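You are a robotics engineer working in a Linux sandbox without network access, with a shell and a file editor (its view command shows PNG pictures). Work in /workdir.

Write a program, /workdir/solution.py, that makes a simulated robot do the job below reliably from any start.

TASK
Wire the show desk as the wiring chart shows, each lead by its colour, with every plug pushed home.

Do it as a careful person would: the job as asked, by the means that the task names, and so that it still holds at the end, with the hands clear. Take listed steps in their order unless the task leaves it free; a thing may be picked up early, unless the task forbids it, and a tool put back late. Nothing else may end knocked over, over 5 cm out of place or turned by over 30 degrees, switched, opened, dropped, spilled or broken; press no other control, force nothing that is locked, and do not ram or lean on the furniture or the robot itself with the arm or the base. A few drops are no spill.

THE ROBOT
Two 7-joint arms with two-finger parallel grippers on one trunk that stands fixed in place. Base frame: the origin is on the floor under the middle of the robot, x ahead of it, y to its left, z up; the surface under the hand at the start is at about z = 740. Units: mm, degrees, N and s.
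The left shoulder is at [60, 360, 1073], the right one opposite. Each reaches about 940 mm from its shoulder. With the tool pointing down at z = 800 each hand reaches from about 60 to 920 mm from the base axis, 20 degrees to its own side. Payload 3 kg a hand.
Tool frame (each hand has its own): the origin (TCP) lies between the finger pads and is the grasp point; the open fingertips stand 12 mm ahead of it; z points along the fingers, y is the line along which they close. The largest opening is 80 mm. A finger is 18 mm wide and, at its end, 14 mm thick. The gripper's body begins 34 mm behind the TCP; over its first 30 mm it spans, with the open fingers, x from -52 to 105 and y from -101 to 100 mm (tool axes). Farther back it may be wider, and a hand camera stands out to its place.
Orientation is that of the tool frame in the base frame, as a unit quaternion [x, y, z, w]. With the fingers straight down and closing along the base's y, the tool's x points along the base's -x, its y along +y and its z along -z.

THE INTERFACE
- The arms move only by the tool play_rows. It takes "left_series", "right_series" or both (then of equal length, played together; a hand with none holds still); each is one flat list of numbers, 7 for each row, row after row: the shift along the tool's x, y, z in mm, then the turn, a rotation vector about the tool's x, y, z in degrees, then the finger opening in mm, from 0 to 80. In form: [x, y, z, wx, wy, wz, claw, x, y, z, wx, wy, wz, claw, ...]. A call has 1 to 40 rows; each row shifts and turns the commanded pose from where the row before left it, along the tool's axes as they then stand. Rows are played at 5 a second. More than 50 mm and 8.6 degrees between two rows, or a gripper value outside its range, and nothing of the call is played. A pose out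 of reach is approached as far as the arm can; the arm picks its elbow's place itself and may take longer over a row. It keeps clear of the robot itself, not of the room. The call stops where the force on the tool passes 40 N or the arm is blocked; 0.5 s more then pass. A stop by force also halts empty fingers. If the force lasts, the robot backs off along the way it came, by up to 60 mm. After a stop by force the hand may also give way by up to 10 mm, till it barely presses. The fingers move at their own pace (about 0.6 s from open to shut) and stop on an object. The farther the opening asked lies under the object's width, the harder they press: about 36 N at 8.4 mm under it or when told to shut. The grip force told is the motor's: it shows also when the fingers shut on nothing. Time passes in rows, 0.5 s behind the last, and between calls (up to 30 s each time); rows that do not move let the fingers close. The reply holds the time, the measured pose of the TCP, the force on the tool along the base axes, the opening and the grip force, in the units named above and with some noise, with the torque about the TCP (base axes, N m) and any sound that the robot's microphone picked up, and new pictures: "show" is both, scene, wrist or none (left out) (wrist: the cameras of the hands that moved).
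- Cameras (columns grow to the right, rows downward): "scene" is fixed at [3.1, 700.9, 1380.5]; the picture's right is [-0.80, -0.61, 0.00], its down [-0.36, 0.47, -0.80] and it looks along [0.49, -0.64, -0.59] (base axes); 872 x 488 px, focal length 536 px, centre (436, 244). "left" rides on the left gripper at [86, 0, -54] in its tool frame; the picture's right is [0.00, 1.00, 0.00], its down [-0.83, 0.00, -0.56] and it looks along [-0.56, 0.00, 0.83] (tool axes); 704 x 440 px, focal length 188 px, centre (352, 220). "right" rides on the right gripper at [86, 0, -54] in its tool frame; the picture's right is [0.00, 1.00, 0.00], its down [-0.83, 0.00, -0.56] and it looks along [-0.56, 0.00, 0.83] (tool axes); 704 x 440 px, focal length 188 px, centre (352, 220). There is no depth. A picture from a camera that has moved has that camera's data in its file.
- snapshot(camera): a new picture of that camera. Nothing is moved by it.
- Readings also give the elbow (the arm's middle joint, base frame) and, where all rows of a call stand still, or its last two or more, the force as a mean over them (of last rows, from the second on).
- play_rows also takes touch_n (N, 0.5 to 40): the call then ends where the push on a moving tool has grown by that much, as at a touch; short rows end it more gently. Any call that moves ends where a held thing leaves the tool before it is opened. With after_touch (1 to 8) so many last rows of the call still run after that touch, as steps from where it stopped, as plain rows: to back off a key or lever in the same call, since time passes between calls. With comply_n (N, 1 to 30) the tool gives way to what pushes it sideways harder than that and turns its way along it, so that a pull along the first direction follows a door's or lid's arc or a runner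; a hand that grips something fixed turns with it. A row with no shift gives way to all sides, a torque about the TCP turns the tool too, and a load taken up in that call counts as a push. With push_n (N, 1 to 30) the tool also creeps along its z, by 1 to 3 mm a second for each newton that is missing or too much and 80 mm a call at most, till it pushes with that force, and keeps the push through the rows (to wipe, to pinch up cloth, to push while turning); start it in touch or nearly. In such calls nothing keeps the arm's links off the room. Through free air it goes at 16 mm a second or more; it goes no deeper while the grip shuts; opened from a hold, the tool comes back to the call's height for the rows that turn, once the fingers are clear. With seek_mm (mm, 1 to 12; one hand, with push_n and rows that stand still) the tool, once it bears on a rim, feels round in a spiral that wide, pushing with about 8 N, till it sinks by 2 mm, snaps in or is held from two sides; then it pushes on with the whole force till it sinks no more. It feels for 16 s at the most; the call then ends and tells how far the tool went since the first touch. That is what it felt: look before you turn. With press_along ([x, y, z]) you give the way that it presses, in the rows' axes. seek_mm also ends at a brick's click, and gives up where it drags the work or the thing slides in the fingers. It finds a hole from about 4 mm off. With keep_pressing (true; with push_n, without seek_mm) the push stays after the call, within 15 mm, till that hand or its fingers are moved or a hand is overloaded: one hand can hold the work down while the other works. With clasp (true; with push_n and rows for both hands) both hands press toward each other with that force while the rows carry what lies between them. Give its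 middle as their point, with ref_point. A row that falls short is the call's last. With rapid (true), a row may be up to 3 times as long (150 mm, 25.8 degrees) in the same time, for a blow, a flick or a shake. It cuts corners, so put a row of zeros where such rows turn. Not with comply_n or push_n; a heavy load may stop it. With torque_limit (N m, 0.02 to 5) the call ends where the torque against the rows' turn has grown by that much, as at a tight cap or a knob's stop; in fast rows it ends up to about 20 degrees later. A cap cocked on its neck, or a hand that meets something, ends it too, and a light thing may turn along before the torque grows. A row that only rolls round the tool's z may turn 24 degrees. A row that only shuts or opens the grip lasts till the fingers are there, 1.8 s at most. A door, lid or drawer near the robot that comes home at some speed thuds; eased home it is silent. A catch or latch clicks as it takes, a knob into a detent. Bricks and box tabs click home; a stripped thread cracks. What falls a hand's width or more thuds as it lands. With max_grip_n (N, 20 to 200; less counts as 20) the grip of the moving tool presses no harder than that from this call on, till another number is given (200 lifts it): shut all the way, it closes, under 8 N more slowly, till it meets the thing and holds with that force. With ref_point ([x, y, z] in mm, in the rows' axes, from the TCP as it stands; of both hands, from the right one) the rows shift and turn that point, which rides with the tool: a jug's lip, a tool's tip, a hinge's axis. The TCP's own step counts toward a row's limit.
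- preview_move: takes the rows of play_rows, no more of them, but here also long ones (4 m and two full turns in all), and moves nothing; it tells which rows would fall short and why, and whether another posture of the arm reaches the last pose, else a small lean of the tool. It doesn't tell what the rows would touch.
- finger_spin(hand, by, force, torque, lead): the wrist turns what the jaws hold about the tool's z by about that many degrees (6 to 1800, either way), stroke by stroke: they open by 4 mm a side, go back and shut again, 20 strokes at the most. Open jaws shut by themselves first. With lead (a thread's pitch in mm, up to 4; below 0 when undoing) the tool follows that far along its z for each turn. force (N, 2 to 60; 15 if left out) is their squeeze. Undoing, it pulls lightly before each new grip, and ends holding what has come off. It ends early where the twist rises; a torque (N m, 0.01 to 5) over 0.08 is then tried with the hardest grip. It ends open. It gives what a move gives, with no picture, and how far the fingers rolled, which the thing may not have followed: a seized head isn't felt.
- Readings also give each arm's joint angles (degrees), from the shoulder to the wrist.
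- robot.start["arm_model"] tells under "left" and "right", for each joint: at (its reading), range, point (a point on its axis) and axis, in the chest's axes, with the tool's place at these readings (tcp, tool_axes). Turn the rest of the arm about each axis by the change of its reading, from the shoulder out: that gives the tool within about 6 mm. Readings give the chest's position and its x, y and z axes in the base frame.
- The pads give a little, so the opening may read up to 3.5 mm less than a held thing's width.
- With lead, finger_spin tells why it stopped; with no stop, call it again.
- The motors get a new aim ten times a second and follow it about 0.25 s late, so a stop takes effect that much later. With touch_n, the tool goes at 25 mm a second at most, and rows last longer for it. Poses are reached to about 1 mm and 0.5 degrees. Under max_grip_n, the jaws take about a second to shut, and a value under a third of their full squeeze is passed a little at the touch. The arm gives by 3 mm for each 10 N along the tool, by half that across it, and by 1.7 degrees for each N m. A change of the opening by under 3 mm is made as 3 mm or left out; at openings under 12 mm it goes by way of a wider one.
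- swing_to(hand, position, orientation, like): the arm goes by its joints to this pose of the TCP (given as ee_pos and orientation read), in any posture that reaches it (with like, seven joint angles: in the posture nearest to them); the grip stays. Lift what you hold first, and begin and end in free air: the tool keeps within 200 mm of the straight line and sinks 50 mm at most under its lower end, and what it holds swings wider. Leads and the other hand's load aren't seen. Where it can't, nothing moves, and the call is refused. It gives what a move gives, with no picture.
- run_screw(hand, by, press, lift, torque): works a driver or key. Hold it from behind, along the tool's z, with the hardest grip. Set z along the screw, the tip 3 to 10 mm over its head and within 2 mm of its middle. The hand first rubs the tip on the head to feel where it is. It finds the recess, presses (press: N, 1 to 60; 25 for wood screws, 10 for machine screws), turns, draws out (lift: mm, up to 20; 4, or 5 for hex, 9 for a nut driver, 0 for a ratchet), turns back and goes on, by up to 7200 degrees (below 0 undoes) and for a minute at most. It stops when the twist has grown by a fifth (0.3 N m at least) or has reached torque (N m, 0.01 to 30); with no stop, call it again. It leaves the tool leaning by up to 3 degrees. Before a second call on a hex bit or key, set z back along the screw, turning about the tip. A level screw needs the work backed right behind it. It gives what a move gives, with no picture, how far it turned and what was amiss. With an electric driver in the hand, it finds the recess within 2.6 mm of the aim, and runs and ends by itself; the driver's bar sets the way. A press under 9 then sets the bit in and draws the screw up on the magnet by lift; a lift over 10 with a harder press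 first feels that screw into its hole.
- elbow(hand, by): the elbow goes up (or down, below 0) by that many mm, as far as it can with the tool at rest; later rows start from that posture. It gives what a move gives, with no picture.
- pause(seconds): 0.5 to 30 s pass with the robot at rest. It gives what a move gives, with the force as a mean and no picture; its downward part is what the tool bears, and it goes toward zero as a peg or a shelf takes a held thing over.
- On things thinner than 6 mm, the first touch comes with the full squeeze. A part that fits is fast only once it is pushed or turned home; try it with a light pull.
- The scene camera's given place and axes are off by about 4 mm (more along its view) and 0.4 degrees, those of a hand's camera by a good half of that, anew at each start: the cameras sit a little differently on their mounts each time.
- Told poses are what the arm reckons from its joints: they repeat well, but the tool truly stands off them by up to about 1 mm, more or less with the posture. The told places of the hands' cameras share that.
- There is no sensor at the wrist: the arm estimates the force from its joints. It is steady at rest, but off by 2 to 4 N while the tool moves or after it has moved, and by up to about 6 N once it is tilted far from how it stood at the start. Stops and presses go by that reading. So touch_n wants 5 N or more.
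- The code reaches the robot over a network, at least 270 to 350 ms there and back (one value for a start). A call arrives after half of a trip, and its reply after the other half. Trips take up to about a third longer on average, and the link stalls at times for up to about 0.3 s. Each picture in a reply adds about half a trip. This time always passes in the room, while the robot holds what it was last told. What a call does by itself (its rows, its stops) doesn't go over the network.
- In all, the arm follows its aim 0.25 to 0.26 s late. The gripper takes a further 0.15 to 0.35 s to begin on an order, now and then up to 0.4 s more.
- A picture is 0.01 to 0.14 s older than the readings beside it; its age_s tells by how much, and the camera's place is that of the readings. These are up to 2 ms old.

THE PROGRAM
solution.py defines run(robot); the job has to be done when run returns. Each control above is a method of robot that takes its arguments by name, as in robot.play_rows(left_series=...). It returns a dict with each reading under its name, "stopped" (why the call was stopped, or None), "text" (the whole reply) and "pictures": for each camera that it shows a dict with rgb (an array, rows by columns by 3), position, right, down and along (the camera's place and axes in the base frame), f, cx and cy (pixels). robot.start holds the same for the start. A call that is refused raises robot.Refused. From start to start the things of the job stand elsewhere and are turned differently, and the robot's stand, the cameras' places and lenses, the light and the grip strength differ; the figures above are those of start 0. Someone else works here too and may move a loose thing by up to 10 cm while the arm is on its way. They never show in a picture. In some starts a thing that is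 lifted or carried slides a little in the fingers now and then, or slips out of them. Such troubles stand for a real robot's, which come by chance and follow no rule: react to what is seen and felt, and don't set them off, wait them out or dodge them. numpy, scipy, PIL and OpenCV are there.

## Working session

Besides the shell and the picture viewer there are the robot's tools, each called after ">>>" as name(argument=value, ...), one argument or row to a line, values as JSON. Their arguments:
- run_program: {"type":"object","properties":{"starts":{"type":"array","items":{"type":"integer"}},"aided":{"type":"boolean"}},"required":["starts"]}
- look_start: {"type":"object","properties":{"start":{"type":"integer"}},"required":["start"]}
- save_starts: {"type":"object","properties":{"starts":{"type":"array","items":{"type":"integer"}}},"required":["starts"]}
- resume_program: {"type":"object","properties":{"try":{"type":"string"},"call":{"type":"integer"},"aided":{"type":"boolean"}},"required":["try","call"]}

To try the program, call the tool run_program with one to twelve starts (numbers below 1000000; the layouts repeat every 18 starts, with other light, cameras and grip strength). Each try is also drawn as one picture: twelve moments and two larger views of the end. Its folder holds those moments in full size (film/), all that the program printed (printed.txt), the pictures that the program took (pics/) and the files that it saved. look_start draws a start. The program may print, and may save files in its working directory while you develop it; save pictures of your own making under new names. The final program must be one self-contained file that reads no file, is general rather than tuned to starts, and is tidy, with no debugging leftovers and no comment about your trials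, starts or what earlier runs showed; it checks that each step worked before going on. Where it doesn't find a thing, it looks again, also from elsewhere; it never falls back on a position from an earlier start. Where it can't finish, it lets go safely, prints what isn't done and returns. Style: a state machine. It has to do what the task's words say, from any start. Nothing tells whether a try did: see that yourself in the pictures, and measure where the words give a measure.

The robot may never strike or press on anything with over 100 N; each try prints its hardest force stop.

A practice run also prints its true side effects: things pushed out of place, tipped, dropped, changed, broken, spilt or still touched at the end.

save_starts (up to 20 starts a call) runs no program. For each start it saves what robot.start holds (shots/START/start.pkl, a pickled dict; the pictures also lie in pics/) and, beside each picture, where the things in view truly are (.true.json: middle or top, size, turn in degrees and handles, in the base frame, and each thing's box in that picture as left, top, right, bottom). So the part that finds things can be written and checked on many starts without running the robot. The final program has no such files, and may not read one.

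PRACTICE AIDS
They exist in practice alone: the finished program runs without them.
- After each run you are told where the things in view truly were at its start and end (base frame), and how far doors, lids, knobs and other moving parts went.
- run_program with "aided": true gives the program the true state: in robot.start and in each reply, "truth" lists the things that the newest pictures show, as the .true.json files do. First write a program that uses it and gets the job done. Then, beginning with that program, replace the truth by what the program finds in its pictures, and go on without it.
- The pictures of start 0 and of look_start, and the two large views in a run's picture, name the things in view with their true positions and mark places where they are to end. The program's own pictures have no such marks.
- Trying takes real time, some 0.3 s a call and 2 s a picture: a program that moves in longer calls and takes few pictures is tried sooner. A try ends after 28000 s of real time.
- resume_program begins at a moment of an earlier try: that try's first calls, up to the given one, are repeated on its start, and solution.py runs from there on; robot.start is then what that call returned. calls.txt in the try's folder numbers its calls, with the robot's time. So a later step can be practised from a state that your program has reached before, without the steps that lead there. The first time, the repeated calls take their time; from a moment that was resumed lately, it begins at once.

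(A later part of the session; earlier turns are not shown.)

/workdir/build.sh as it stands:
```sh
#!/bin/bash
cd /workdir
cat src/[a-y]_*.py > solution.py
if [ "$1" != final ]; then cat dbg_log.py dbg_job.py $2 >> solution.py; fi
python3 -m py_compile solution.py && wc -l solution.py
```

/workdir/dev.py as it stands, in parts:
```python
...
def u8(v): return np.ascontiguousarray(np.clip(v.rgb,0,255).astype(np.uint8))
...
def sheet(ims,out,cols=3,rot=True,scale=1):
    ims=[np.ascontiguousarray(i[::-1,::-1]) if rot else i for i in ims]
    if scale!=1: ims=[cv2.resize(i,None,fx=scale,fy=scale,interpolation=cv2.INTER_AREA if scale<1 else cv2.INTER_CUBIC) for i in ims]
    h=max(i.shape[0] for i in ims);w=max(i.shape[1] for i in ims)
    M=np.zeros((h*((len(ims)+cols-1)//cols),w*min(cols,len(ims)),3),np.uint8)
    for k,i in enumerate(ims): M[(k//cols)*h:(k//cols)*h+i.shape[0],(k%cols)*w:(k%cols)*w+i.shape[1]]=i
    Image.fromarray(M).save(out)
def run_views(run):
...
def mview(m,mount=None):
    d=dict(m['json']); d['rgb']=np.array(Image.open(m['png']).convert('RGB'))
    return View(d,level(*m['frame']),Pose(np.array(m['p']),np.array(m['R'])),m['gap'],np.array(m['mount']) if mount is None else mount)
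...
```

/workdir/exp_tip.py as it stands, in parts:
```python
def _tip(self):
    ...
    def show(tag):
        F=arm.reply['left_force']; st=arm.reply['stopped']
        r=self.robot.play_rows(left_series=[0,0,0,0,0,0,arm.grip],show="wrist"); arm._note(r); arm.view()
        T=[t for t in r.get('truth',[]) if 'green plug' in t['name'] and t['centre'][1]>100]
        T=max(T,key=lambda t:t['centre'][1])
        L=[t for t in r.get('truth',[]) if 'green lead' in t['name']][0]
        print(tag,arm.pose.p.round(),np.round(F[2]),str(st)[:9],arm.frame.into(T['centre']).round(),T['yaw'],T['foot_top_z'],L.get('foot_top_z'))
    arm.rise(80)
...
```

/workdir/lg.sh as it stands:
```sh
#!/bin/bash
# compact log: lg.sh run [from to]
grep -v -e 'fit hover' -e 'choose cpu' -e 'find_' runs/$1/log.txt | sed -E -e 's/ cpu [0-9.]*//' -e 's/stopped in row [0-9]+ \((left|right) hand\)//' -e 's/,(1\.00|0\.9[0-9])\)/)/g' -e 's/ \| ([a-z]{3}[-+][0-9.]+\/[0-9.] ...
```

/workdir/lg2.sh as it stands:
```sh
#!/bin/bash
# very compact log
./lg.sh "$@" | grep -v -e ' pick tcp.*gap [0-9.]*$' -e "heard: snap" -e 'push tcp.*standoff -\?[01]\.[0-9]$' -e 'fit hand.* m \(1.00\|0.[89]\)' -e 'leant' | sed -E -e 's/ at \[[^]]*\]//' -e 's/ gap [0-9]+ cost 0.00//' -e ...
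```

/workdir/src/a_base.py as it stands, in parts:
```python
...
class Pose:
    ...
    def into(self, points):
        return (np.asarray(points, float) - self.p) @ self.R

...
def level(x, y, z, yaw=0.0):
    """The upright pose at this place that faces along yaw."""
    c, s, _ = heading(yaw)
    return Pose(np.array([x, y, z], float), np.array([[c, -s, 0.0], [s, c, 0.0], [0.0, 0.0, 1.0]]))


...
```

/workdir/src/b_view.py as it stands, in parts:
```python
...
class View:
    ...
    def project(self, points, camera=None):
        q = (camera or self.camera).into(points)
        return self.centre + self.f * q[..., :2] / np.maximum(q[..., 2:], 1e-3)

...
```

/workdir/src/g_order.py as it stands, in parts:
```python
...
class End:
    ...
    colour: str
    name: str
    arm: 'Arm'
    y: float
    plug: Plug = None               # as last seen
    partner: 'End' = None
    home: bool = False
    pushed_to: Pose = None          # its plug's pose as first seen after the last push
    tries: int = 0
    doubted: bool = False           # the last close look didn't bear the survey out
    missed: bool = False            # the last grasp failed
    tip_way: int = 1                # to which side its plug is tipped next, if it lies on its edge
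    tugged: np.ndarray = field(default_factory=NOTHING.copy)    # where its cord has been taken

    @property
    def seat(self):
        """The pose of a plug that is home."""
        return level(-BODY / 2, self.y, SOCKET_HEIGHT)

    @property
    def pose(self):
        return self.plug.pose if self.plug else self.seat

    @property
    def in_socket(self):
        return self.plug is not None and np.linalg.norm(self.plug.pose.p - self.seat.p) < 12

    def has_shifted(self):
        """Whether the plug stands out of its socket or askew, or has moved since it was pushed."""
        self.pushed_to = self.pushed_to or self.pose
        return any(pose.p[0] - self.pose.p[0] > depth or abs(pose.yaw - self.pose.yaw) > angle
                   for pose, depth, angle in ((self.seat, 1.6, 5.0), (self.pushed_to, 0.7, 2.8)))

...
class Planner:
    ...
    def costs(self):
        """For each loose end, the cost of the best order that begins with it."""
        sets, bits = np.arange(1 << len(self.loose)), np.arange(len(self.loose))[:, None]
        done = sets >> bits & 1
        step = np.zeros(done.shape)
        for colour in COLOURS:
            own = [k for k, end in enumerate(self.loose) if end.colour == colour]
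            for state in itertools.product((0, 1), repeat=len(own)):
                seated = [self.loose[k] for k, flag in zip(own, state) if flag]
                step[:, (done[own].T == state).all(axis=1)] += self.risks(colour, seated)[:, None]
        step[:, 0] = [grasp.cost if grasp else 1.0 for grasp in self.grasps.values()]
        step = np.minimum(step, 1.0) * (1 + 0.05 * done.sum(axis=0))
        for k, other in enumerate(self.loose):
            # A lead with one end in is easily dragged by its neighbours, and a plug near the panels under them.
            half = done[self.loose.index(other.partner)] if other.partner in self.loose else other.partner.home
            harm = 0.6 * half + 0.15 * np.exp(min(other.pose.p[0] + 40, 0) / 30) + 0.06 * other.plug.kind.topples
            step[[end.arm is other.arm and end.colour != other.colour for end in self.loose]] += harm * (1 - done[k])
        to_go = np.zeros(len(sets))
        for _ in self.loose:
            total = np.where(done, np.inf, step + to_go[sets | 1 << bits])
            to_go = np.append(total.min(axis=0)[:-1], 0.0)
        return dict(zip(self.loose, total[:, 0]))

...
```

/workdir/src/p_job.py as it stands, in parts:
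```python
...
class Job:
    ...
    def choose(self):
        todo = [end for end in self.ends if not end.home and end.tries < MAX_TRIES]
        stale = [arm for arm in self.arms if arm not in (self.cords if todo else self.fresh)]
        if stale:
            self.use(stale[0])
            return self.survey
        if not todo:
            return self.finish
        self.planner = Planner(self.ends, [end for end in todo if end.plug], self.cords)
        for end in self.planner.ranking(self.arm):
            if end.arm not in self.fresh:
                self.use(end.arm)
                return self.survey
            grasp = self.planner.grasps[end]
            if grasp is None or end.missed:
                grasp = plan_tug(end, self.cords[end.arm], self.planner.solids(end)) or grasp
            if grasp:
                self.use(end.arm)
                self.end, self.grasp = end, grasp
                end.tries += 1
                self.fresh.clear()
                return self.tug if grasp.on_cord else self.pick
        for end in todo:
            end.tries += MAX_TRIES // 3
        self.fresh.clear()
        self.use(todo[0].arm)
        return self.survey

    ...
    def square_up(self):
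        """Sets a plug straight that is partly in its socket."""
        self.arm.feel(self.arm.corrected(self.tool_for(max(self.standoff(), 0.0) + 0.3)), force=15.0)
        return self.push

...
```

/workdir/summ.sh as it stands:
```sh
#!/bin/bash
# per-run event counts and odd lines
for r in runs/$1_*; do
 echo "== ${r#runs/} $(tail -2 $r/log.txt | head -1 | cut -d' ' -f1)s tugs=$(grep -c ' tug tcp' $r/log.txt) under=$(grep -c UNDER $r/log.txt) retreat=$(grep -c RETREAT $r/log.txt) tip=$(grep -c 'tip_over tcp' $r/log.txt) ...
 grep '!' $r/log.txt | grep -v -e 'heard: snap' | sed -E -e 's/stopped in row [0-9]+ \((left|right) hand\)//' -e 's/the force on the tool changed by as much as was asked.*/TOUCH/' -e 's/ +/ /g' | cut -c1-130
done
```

```bash
cd /workdir && sed -i "s/grep -v -e 'heard: snap'/grep -v -e 'heard: snap' -e short/" summ.sh && ./lg.sh 031_start73 380 580 | grep -v short | cut -c1-200; echo; ./lg2.sh 031_start73 860 1140 | grep -v short
```

```text
383.0 push tcp [ -9.6 -260.6 40.6] yaw 0.1 tilt 1.3 gap 11.7 standoff -10.3
396.8 survey v53 Om(-128,-74,7.6,-5) Od(-164,-152,6.5,-22,0.88) Km= Kd= Bm= Bd=
396.8 choose Om try1 at [-127.9 -74.2 19.1] yaw -5 tilt 13 gap 22 cost 0.80 UNDER | Rd:X Om:0.8 Od:X
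407.6 pick tcp [-127.5 -74.1 19.3] yaw -5.0 tilt 13.0 gap 16.0
 fit hand [ 0.7 1.5 -2.6] [ 0.1 -10.6 0.3] m 1.00 v 57
 ! 436.5 [-9. 20.6 48.4] F [0.6, 1.0, -0.4] gap 15.8 ['the right : [11.2, -0.4, 2.0]', 'heard: snap', ': sank; ']
438.7 push tcp [-9. 20.7 48.4] yaw 0.1 tilt 1.5 gap 15.8 standoff -2.3
453.6 survey v58 Om(-16,23,35.3,-1) Od(-165,-152,6.4,-21) Km= Kd= Bm= Bd=
453.6 choose Om try2 at [-119.9 24.1 14.3] yaw -1 tilt 8 gap 12 cost 0.84 TUG to [-261.6 -25. 21.3] UNDER | Rm:0.1 Rd:X Om:X Od:0.7 -> tug
465.3 tug tcp [-119.6 23.8 14.2] yaw -0.8 tilt 8.0 gap 0.0 -> shed
466.9 shed
480.5 survey v61 Om(-16,23,35.2,-1) Od(-165,-151,6.4,-21) Km= Kd= Bm= Bd=
480.5 choose Om try3 at [-18.8 22.6 42.6] yaw -1 tilt 7 gap 26 cost 0.50 UNDER | Rm:0.1 Rd:X Om:0.5 Od:0.7
491.7 pick tcp [-19. 20.9 42.9] yaw -1.3 tilt 6.5 gap 16.2 -> square_up
492.7 square_up tcp [-19. 20.6 42.1] yaw -0.5 tilt 8.4 gap 16.2 -> push
 ! 499.1 [-18.3 20.6 43.1] F [2.0, 0.2, 0.3] gap 16.2 ['the right : [0.7, -0.3, 1.0]', ': sank; ']
501.5 push tcp [-17.4 20.7 42.3] yaw 0.4 tilt 5.7 gap 16.2 standoff 0.3
516.9 survey v65 Om(-16,22,34.4,-0) Od(-165,-152,6.5,-21) Km= Kd= Bm= Bd=
516.9 choose Om try4 at [-139.3 28.2 14.3] yaw -8 tilt 8 gap 12 cost 0.86 TUG to [-227. -38.3 21.3] UNDER | Rm:0.1 Rd:X Om:X Od:0.6 -> tug
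 ! 531.1 [-146.5 19.9 22.4] F [1.1, 0.7, -1.2] gap 2.9 ['heard: pop', ": TOUCH
532.4 tug tcp [-138.8 27.9 20.9] yaw -5.1 tilt 8.4 gap 2.9
549.3 survey v68 Om(-26,20,4.8,-3,0.65) Od(-165,-151,6.4,-21) Km= Kd= Bm= Bd=
549.3 choose Od try1 at [-167.5 -150.3 19.1] yaw -21 tilt 13 gap 26 cost 0.55 UNDER | Rd:X Om:X Od:0.6
 ! 559.2 [-167.2 -150.4 23.3] F [0.3, -1.4, 2.7] gap 26.3 [': the force on the tool passed its limit at 40 N (the readings are from after the stop); ']
559.2 pick tcp [-167.2 -150.4 23.3] yaw -21.1 tilt 12.7 gap 26.3
573.1 survey v72 Om(-26,19,5.5,-4,0.65) Od(-165,-155,6.6,-43) Km= Kd= Bm= Bd=

873.9 v106 Om? Od(-165,-155,6.4,-43) -> survey
888.6 v109 Om(-28,19,7.5,2,0.82) Od(-166,-155,6.5,-42) Km(-16,-16,34.5,1,0.85) Bd(-14,-347,32.0,0)
888.6 > Km try2 yaw 1 tilt 9 | Om:X Od:X
899.6 pick tcp [-18.1 -17.5 40.8] yaw 0.6 tilt 9.2 gap 11.7 -> square_up
900.7 square_up tcp [-18. -17.1 41.1] yaw -0.4 tilt 8.3 gap 11.7 -> push
 ! 907.1 [-17.2 -17.6 41.4] F [1.6, 0.4, 0.2] gap 11.7 ['the right : [0.7, -0.4, 0.5]', ': sank; ']
924.6 v113 Om(-26,20,5.0,-4,0.64) Od(-165,-155,6.4,-43) Bd(-13,-348,31.1,-1)
924.6 > Bd try3 yaw -1 | Om:X Od:0.8
934.8 pick tcp [ -16.5 -350.4 38.8] yaw -0.9 tilt 7.9 gap 20.3 -> square_up
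935.8 square_up tcp [ -16.5 -350.5 38.8] yaw -0.6 tilt 8.0 gap 20.3 -> push
 ! 942.8 [ -16.1 -350.6 38.8] F [-0.8, 0.8, 1.6] gap 20.3 ['the right : [0.3, -0.2, -0.1]', ': sank; ']
960.4 v117 Om(-26,20,5.0,-4,0.62) Od(-166,-155,6.3,-44)
960.4 > Od try2 yaw 120 gap 12 cost 1.45 TUG to [-219.7 9.2 21.3] UNDER | Om:X Od:X -> tug
979.8 tug tcp [-220. 9.2 16.1] yaw 89.1 tilt 8.3 gap 3.1
995.3 v120 Om(-30,17,8.1,-21,0.80) Od(-212,-70,6.5,-78,0.77)
995.3 > Od try3 yaw -78 tilt 9 | Om:X
1042.0 v125 Om(-35,10,7.9,24)
1042.0 > Om try5 yaw 24 gap 12 cost 0.74 TUG to [-244.7 -10.1 21.3] UNDER | Om:X -> tug
1061.3 tug tcp [-244.4 -10.2 16. ] yaw -0.2 tilt 8.1 gap 3.1
1075.6 v128 Om(-154,26,8.0,48)
1075.6 > Om try6 yaw 48 tilt 10
1119.6 v133
1133.5 v136
1137.5 finish -> None
END []
```

```bash
cd /workdir && grep -e 'survey v58' -e 'survey v61' -e 'survey v65' -e 'survey v109' -e 'survey v113' runs/031_start73/log.txt | sed 's/.*|//'; python3 - <<'EOF'
from dev import *
V=run_views('031_start73')
for i in (58,65,109,113):
    F=level(*V[i]['frame']); seen={}
    for m in V[i:i+3]:
        for t in m['truth']:
            p=F.into(t['centre'])
            if abs(p[1]-20)<45 and p[0]>-30: seen[t['name']+str(round(p[1]/20))]=(t['name'][:9],p.round(1).tolist(),t['yaw'],t['foot_top_z'])
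    print(i,*seen.values())
ims=[]
for i in (58,59,60,109,110,111):
    v=mview(V[i]); c=v.project(np.array([-25,10,32.])); x,y=np.clip(c,[60,45],[644,395]).astype(int)
    im=u8(v)[y-45:y+45,x-60:x+60][::-1,::-1]; im=cv2.resize(np.ascontiguousarray(im),None,fx=3.8,fy=3.8,interpolation=cv2.INTER_CUBIC); cv2.putText(im,str(i),(3,12),0,.5,(255,0,255),1); ims.append(im)
sheet(ims,'v/a.png',3,rot=False)
EOF
```

```text
 ora-1.9/1.00/1.00 bla-1.1/0.85/0.91 bla+0.6/0.97/0.95 blu-0.8/1.00/1.00 blu+1.1/1.00/1.00 cpu 2.2 -> choose
 ora-1.8/1.00/1.00 bla-1.0/0.84/0.88 bla+0.6/0.98/0.93 blu-0.7/1.00/1.00 blu+1.1/1.00/1.00 cpu 2.3 -> choose
 ora-1.7/1.00/1.00 bla-1.2/0.85/0.91 bla+0.4/0.97/0.91 blu-1.0/1.00/1.00 blu+0.8/1.00/1.00 cpu 2.3 -> choose
 ora+0.0/0.00/0.00 ora+0.0/0.00/0.00 bla-1.8/0.85/1.00 bla-0.2/0.97/0.97 blu-1.2/1.00/1.00 blu+0.3/0.96/1.00 cpu 2.3 -> choose
 ora+0.0/0.00/0.02 ora+0.0/0.00/0.00 bla-0.9/0.75/0.93 bla+0.6/0.95/0.92 blu-0.9/1.00/1.00 blu+1.0/1.00/1.00 cpu 2.3 -> choose
58 ('orange pl', [-14.6, 20.0, 33.0], -90.0, [766.0, 780.0]) ('black plu', [-13.6, -18.0, 32.0], -90.0, [765.0, 779.0])
65 ('orange pl', [-14.6, 20.0, 32.0], -90.0, [766.0, 778.0]) ('black plu', [-13.6, -18.0, 32.0], -90.0, [765.0, 779.0])
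109 ('red plug', [-3.6, 58.0, 32.0], -90.0, [764.0, 780.0]) ('orange pl', [-26.6, 16.0, 5.0], -91.0, [740.0, 751.0]) ('black plu', [-13.6, -18.0, 32.0], -90.0, [765.0, 779.0])
113 ('red plug', [-3.6, 58.0, 32.0], -90.0, [764.0, 780.0]) ('orange pl', [-26.6, 16.0, 5.0], -91.0, [740.0, 751.0]) ('black plu', [-13.6, -18.0, 32.0], -89.0, [765.0, 779.0])
```

View /workdir/v/a.png

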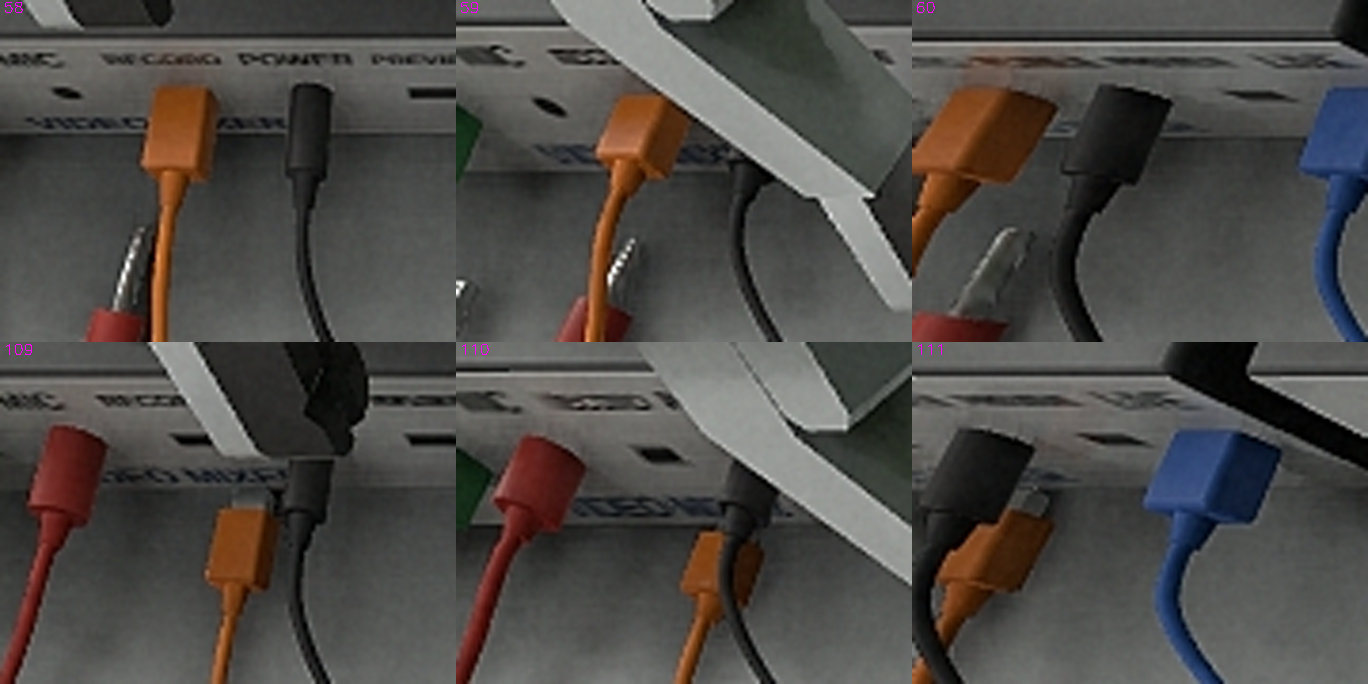

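```bash
cd /workdir && cat > t_alarm.py <<'EOF'
import glob,re,json,numpy as np
from dev import level
CN=dict(Y='yellow',G='green',R='red',O='orange',K='black',B='blue')
vals=[]
for r in sorted(glob.glob('runs/021_*')+glob.glob('runs/031_*')+glob.glob('runs/017_*')):
    L=open(r+'/log.txt').read().split('\n'); V=[json.loads(l) for l in open(r+'/views.jsonl')]
    sv=[l for l in L if ' survey v' in l]
    if 'END []' in L[-2]:
        x=[float(a) for l in sv[-2:] for a,m in re.findall(r'[a-z]{3}([-+][0-9.]+)/([0-9.]+)/',l) if float(m)>.7]; vals.append((min(x),r[5:]))
    home=set(); last=0
    for k,l in enumerate(L):
        m=re.match(r'[0-9.]+ choose ([A-Z][md])',l)
        if m: cur=m.group(1)
        if ' push tcp' in l and 'let_go' in l: home.add(cur); pk=k
        if ' survey v' in l:
            for n,x,y,z,yaw in re.findall(r'([A-Z][md])\((-?\d+),(-?\d+),([-0-9.]+),(-?\d+)',l):
                if n in home:
                    home.discard(n)
                    if float(z)>25 and float(x)>-26:
                        i=int(re.search(r'survey v(\d+)',l).group(1)); F=level(*V[i]['frame'])
                        T=[(round(F.into(t['centre'])[0]-(F.into(V[-1]['truth'][0]['centre'])[0]*0),1),t['yaw']) for mm in V[i:i+3] for t in mm['truth'] if CN[n[0]] in t['name'] and abs(F.into(t['centre'])[1]-float(y))<8 and t['centre'][2]>765][:1]
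                        nx=[j for j in range(k,len(L)) if f'choose {n}' in L[j]][:1]
                        act='-'
                        if nx:
                            seg=L[nx[0]:nx[0]+9]; act='TUG' if 'TUG' in seg[0] else 'snap' if any('snap' in s for s in seg) else 'nosnap'
                        pops=any('pop' in s for s in L[max(k-6,0):k])
                        print(r[5:8],r[14:],n,x,z,yaw,T,act,'pop' if pops else '')
print(sorted(vals)[:12])
EOF
python3 t_alarm.py | paste - - 
```

```text
017 42 Yd -14 30.9 2 [(np.float64(-14.6), -86.0)] nosnap 	017 43 Ym -15 32.9 -3 [(np.float64(-15.7), -93.0)] nosnap 
017 43 Yd -14 31.5 2 [(np.float64(-14.6), -86.0)] nosnap 	017 43 Yd -14 32.0 2 [(np.float64(-14.6), -86.0)] nosnap 
017 43 Yd -14 32.7 2 [(np.float64(-15.6), -85.0)] nosnap 	017 44 Yd -13 32.8 0 [(np.float64(-13.2), -88.0)] nosnap 
017 47 Km -14 31.7 -0 [(np.float64(-12.5), -90.0)] nosnap 	017 47 Km -13 32.2 3 [(np.float64(-13.5), -86.0)] nosnap 
017 47 Kd -14 33.0 -3 [(np.float64(-14.4), -93.0)] nosnap 	017 48 Km -14 33.3 3 [(np.float64(-14.4), -87.0)] nosnap 
017 48 Kd -14 32.6 -4 [(np.float64(-14.4), -94.0)] nosnap 	017 48 Km -14 32.7 4 [(np.float64(-14.4), -86.0)] nosnap 
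017 48 Od -15 34.6 -5 [(np.float64(-15.4), -95.0)] nosnap 	017 48 Kd -14 32.7 -3 [(np.float64(-14.4), -94.0)] nosnap 
017 48 Kd -14 32.7 -3 [(np.float64(-14.4), -94.0)] nosnap 	017 50 Om -15 30.8 3 [(np.float64(-15.5), -86.0)] nosnap 
017 50 Om -15 31.9 0 [(np.float64(-15.5), -88.0)] nosnap 	017 50 Od -15 32.2 -4 [(np.float64(-15.7), -94.0)] nosnap 
017 53 Gm -14 33.4 -5 [(np.float64(-11.4), -92.0)] nosnap 	017 53 Gd -15 33.3 3 [(np.float64(-11.8), -88.0)] nosnap 
021 55 Yd -14 30.7 3 [(np.float64(-14.5), -86.0)] nosnap 	021 57 Km -15 32.4 1 [(np.float64(-15.2), -89.0)] nosnap 
021 58 Ym -15 32.3 -2 [(np.float64(-15.8), -92.0)] nosnap 	021 59 Om -14 31.2 1 [(np.float64(-14.0), -89.0)] nosnap 
021 61 Om -15 32.7 -0 [(np.float64(-14.7), -90.0)] TUG 	021 61 Bd -14 32.2 1 [] nosnap 
021 61 Yd -14 31.9 3 [(np.float64(-13.7), -86.0)] nosnap 	021 61 Yd -14 32.6 3 [(np.float64(-13.7), -86.0)] nosnap 
021 61 Gd -14 32.4 0 [(np.float64(-11.8), -88.0)] nosnap 	021 66 Gm -14 32.7 -2 [(np.float64(-12.8), -91.0)] nosnap 
021 66 Od -15 33.6 -4 [(np.float64(-16.4), -95.0)] nosnap 	021 66 Od -12 30.0 -8 [(np.float64(-17.4), -100.0)] nosnap 
021 66 Bd -15 33.0 -0 [] nosnap 	021 66 Kd -14 32.4 -4 [(np.float64(-15.6), -94.0)] nosnap 
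021 66 Bd -15 32.3 -4 [] nosnap 	021 66 Km -14 31.8 3 [(np.float64(-15.0), -87.0)] nosnap 
021 66 Km -15 31.7 2 [(np.float64(-15.0), -87.0)] nosnap 	021 66 Kd -15 31.3 2 [(np.float64(-15.6), -88.0)] nosnap 
021 68 Gm -14 32.7 1 [(np.float64(-11.9), -90.0)] nosnap 	021 68 Om -15 32.8 3 [(np.float64(-14.6), -86.0)] nosnap 
021 68 Om -15 32.4 4 [(np.float64(-14.6), -86.0)] nosnap 	021 69 Om -15 32.5 2 [(np.float64(-14.7), -87.0)] nosnap 
031 73 Om -16 35.3 -1 [(np.float64(-14.6), -90.0)] TUG 	031 73 Om -16 34.4 -0 [(np.float64(-14.6), -90.0)] TUG 
031 73 Km -16 34.5 1 [(np.float64(-13.6), -90.0)] nosnap 	031 73 Bd -14 32.0 0 [] nosnap 
031 74 Om -15 32.4 1 [(np.float64(-14.9), -89.0)] nosnap 	031 80 Km -13 31.4 4 [(np.float64(-12.8), -89.0)] nosnap 
031 87 Rm -14 32.7 -0 [(np.float64(-3.3), -90.0)] nosnap 	[(-1.5, '021_start66'), (-1.4, '031_start73'), (-1.3, '031_start91'), (-1.0, '017_start45'), (-1.0, '031_start87'), (-0.8, '017_start52'), (-0.8, '021_start57'), (-0.7, '017_start36'), (-0.7, '021_start58'), (-0.7, '031_start78'), (-0.5, '017_start43'), (-0.5, '031_start80')]
```

```bash
cd /workdir && python3 - <<'EOF'
p='src/g_order.py'; s=open(p).read()
old='''    tries: int = 0
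'''
new='''    leeway: float = 1.6             # how far out of its socket the pictures may show a plug that is home
    tries: int = 0
'''
assert old in s; s=s.replace(old,new)
old='''    def has_shifted(self):'''
new='''    @property
    def nearly_home(self):
        return self.in_socket and self.seat.p[0] - self.pose.p[0] < 4

    def has_shifted(self):'''
assert old in s; s=s.replace(old,new)
old='((self.seat, 1.6, 5.0),'
assert old in s; s=s.replace(old,'((self.seat, self.leeway, 5.0),')
old='''            # A lead with one end in is easily dragged by its neighbours, and a plug near the panels under them.
'''
new='''            # A lead with one end in is easily dragged by its neighbours, and a plug near the panels under them.
            # One that topples is hard to set upright again.
'''
assert old in s; s=s.replace(old,new)
open(p,'w').write(s)
p='src/p_job.py'; s=open(p).read()
old='''            if grasp is None or end.missed:
'''
new='''            if (grasp is None or end.missed) and not end.nearly_home:
'''
assert old in s; s=s.replace(old,new)
old='''        """Sets a plug straight that is partly in its socket."""
'''
new=old+'''        self.end.leeway += 0.7
'''
assert old in s; s=s.replace(old,new)
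open(p,'w').write(s)
EOF
./build.sh; awk 'length>120' src/*.py; python3 -c "print([(n,n%18) for n in (111,113,117,118,119,121,124,125,120,122,127,133)])"
```

```text
1601 solution.py
[(111, 3), (113, 5), (117, 9), (118, 10), (119, 11), (121, 13), (124, 16), (125, 17), (120, 12), (122, 14), (127, 1), (133, 7)]
```

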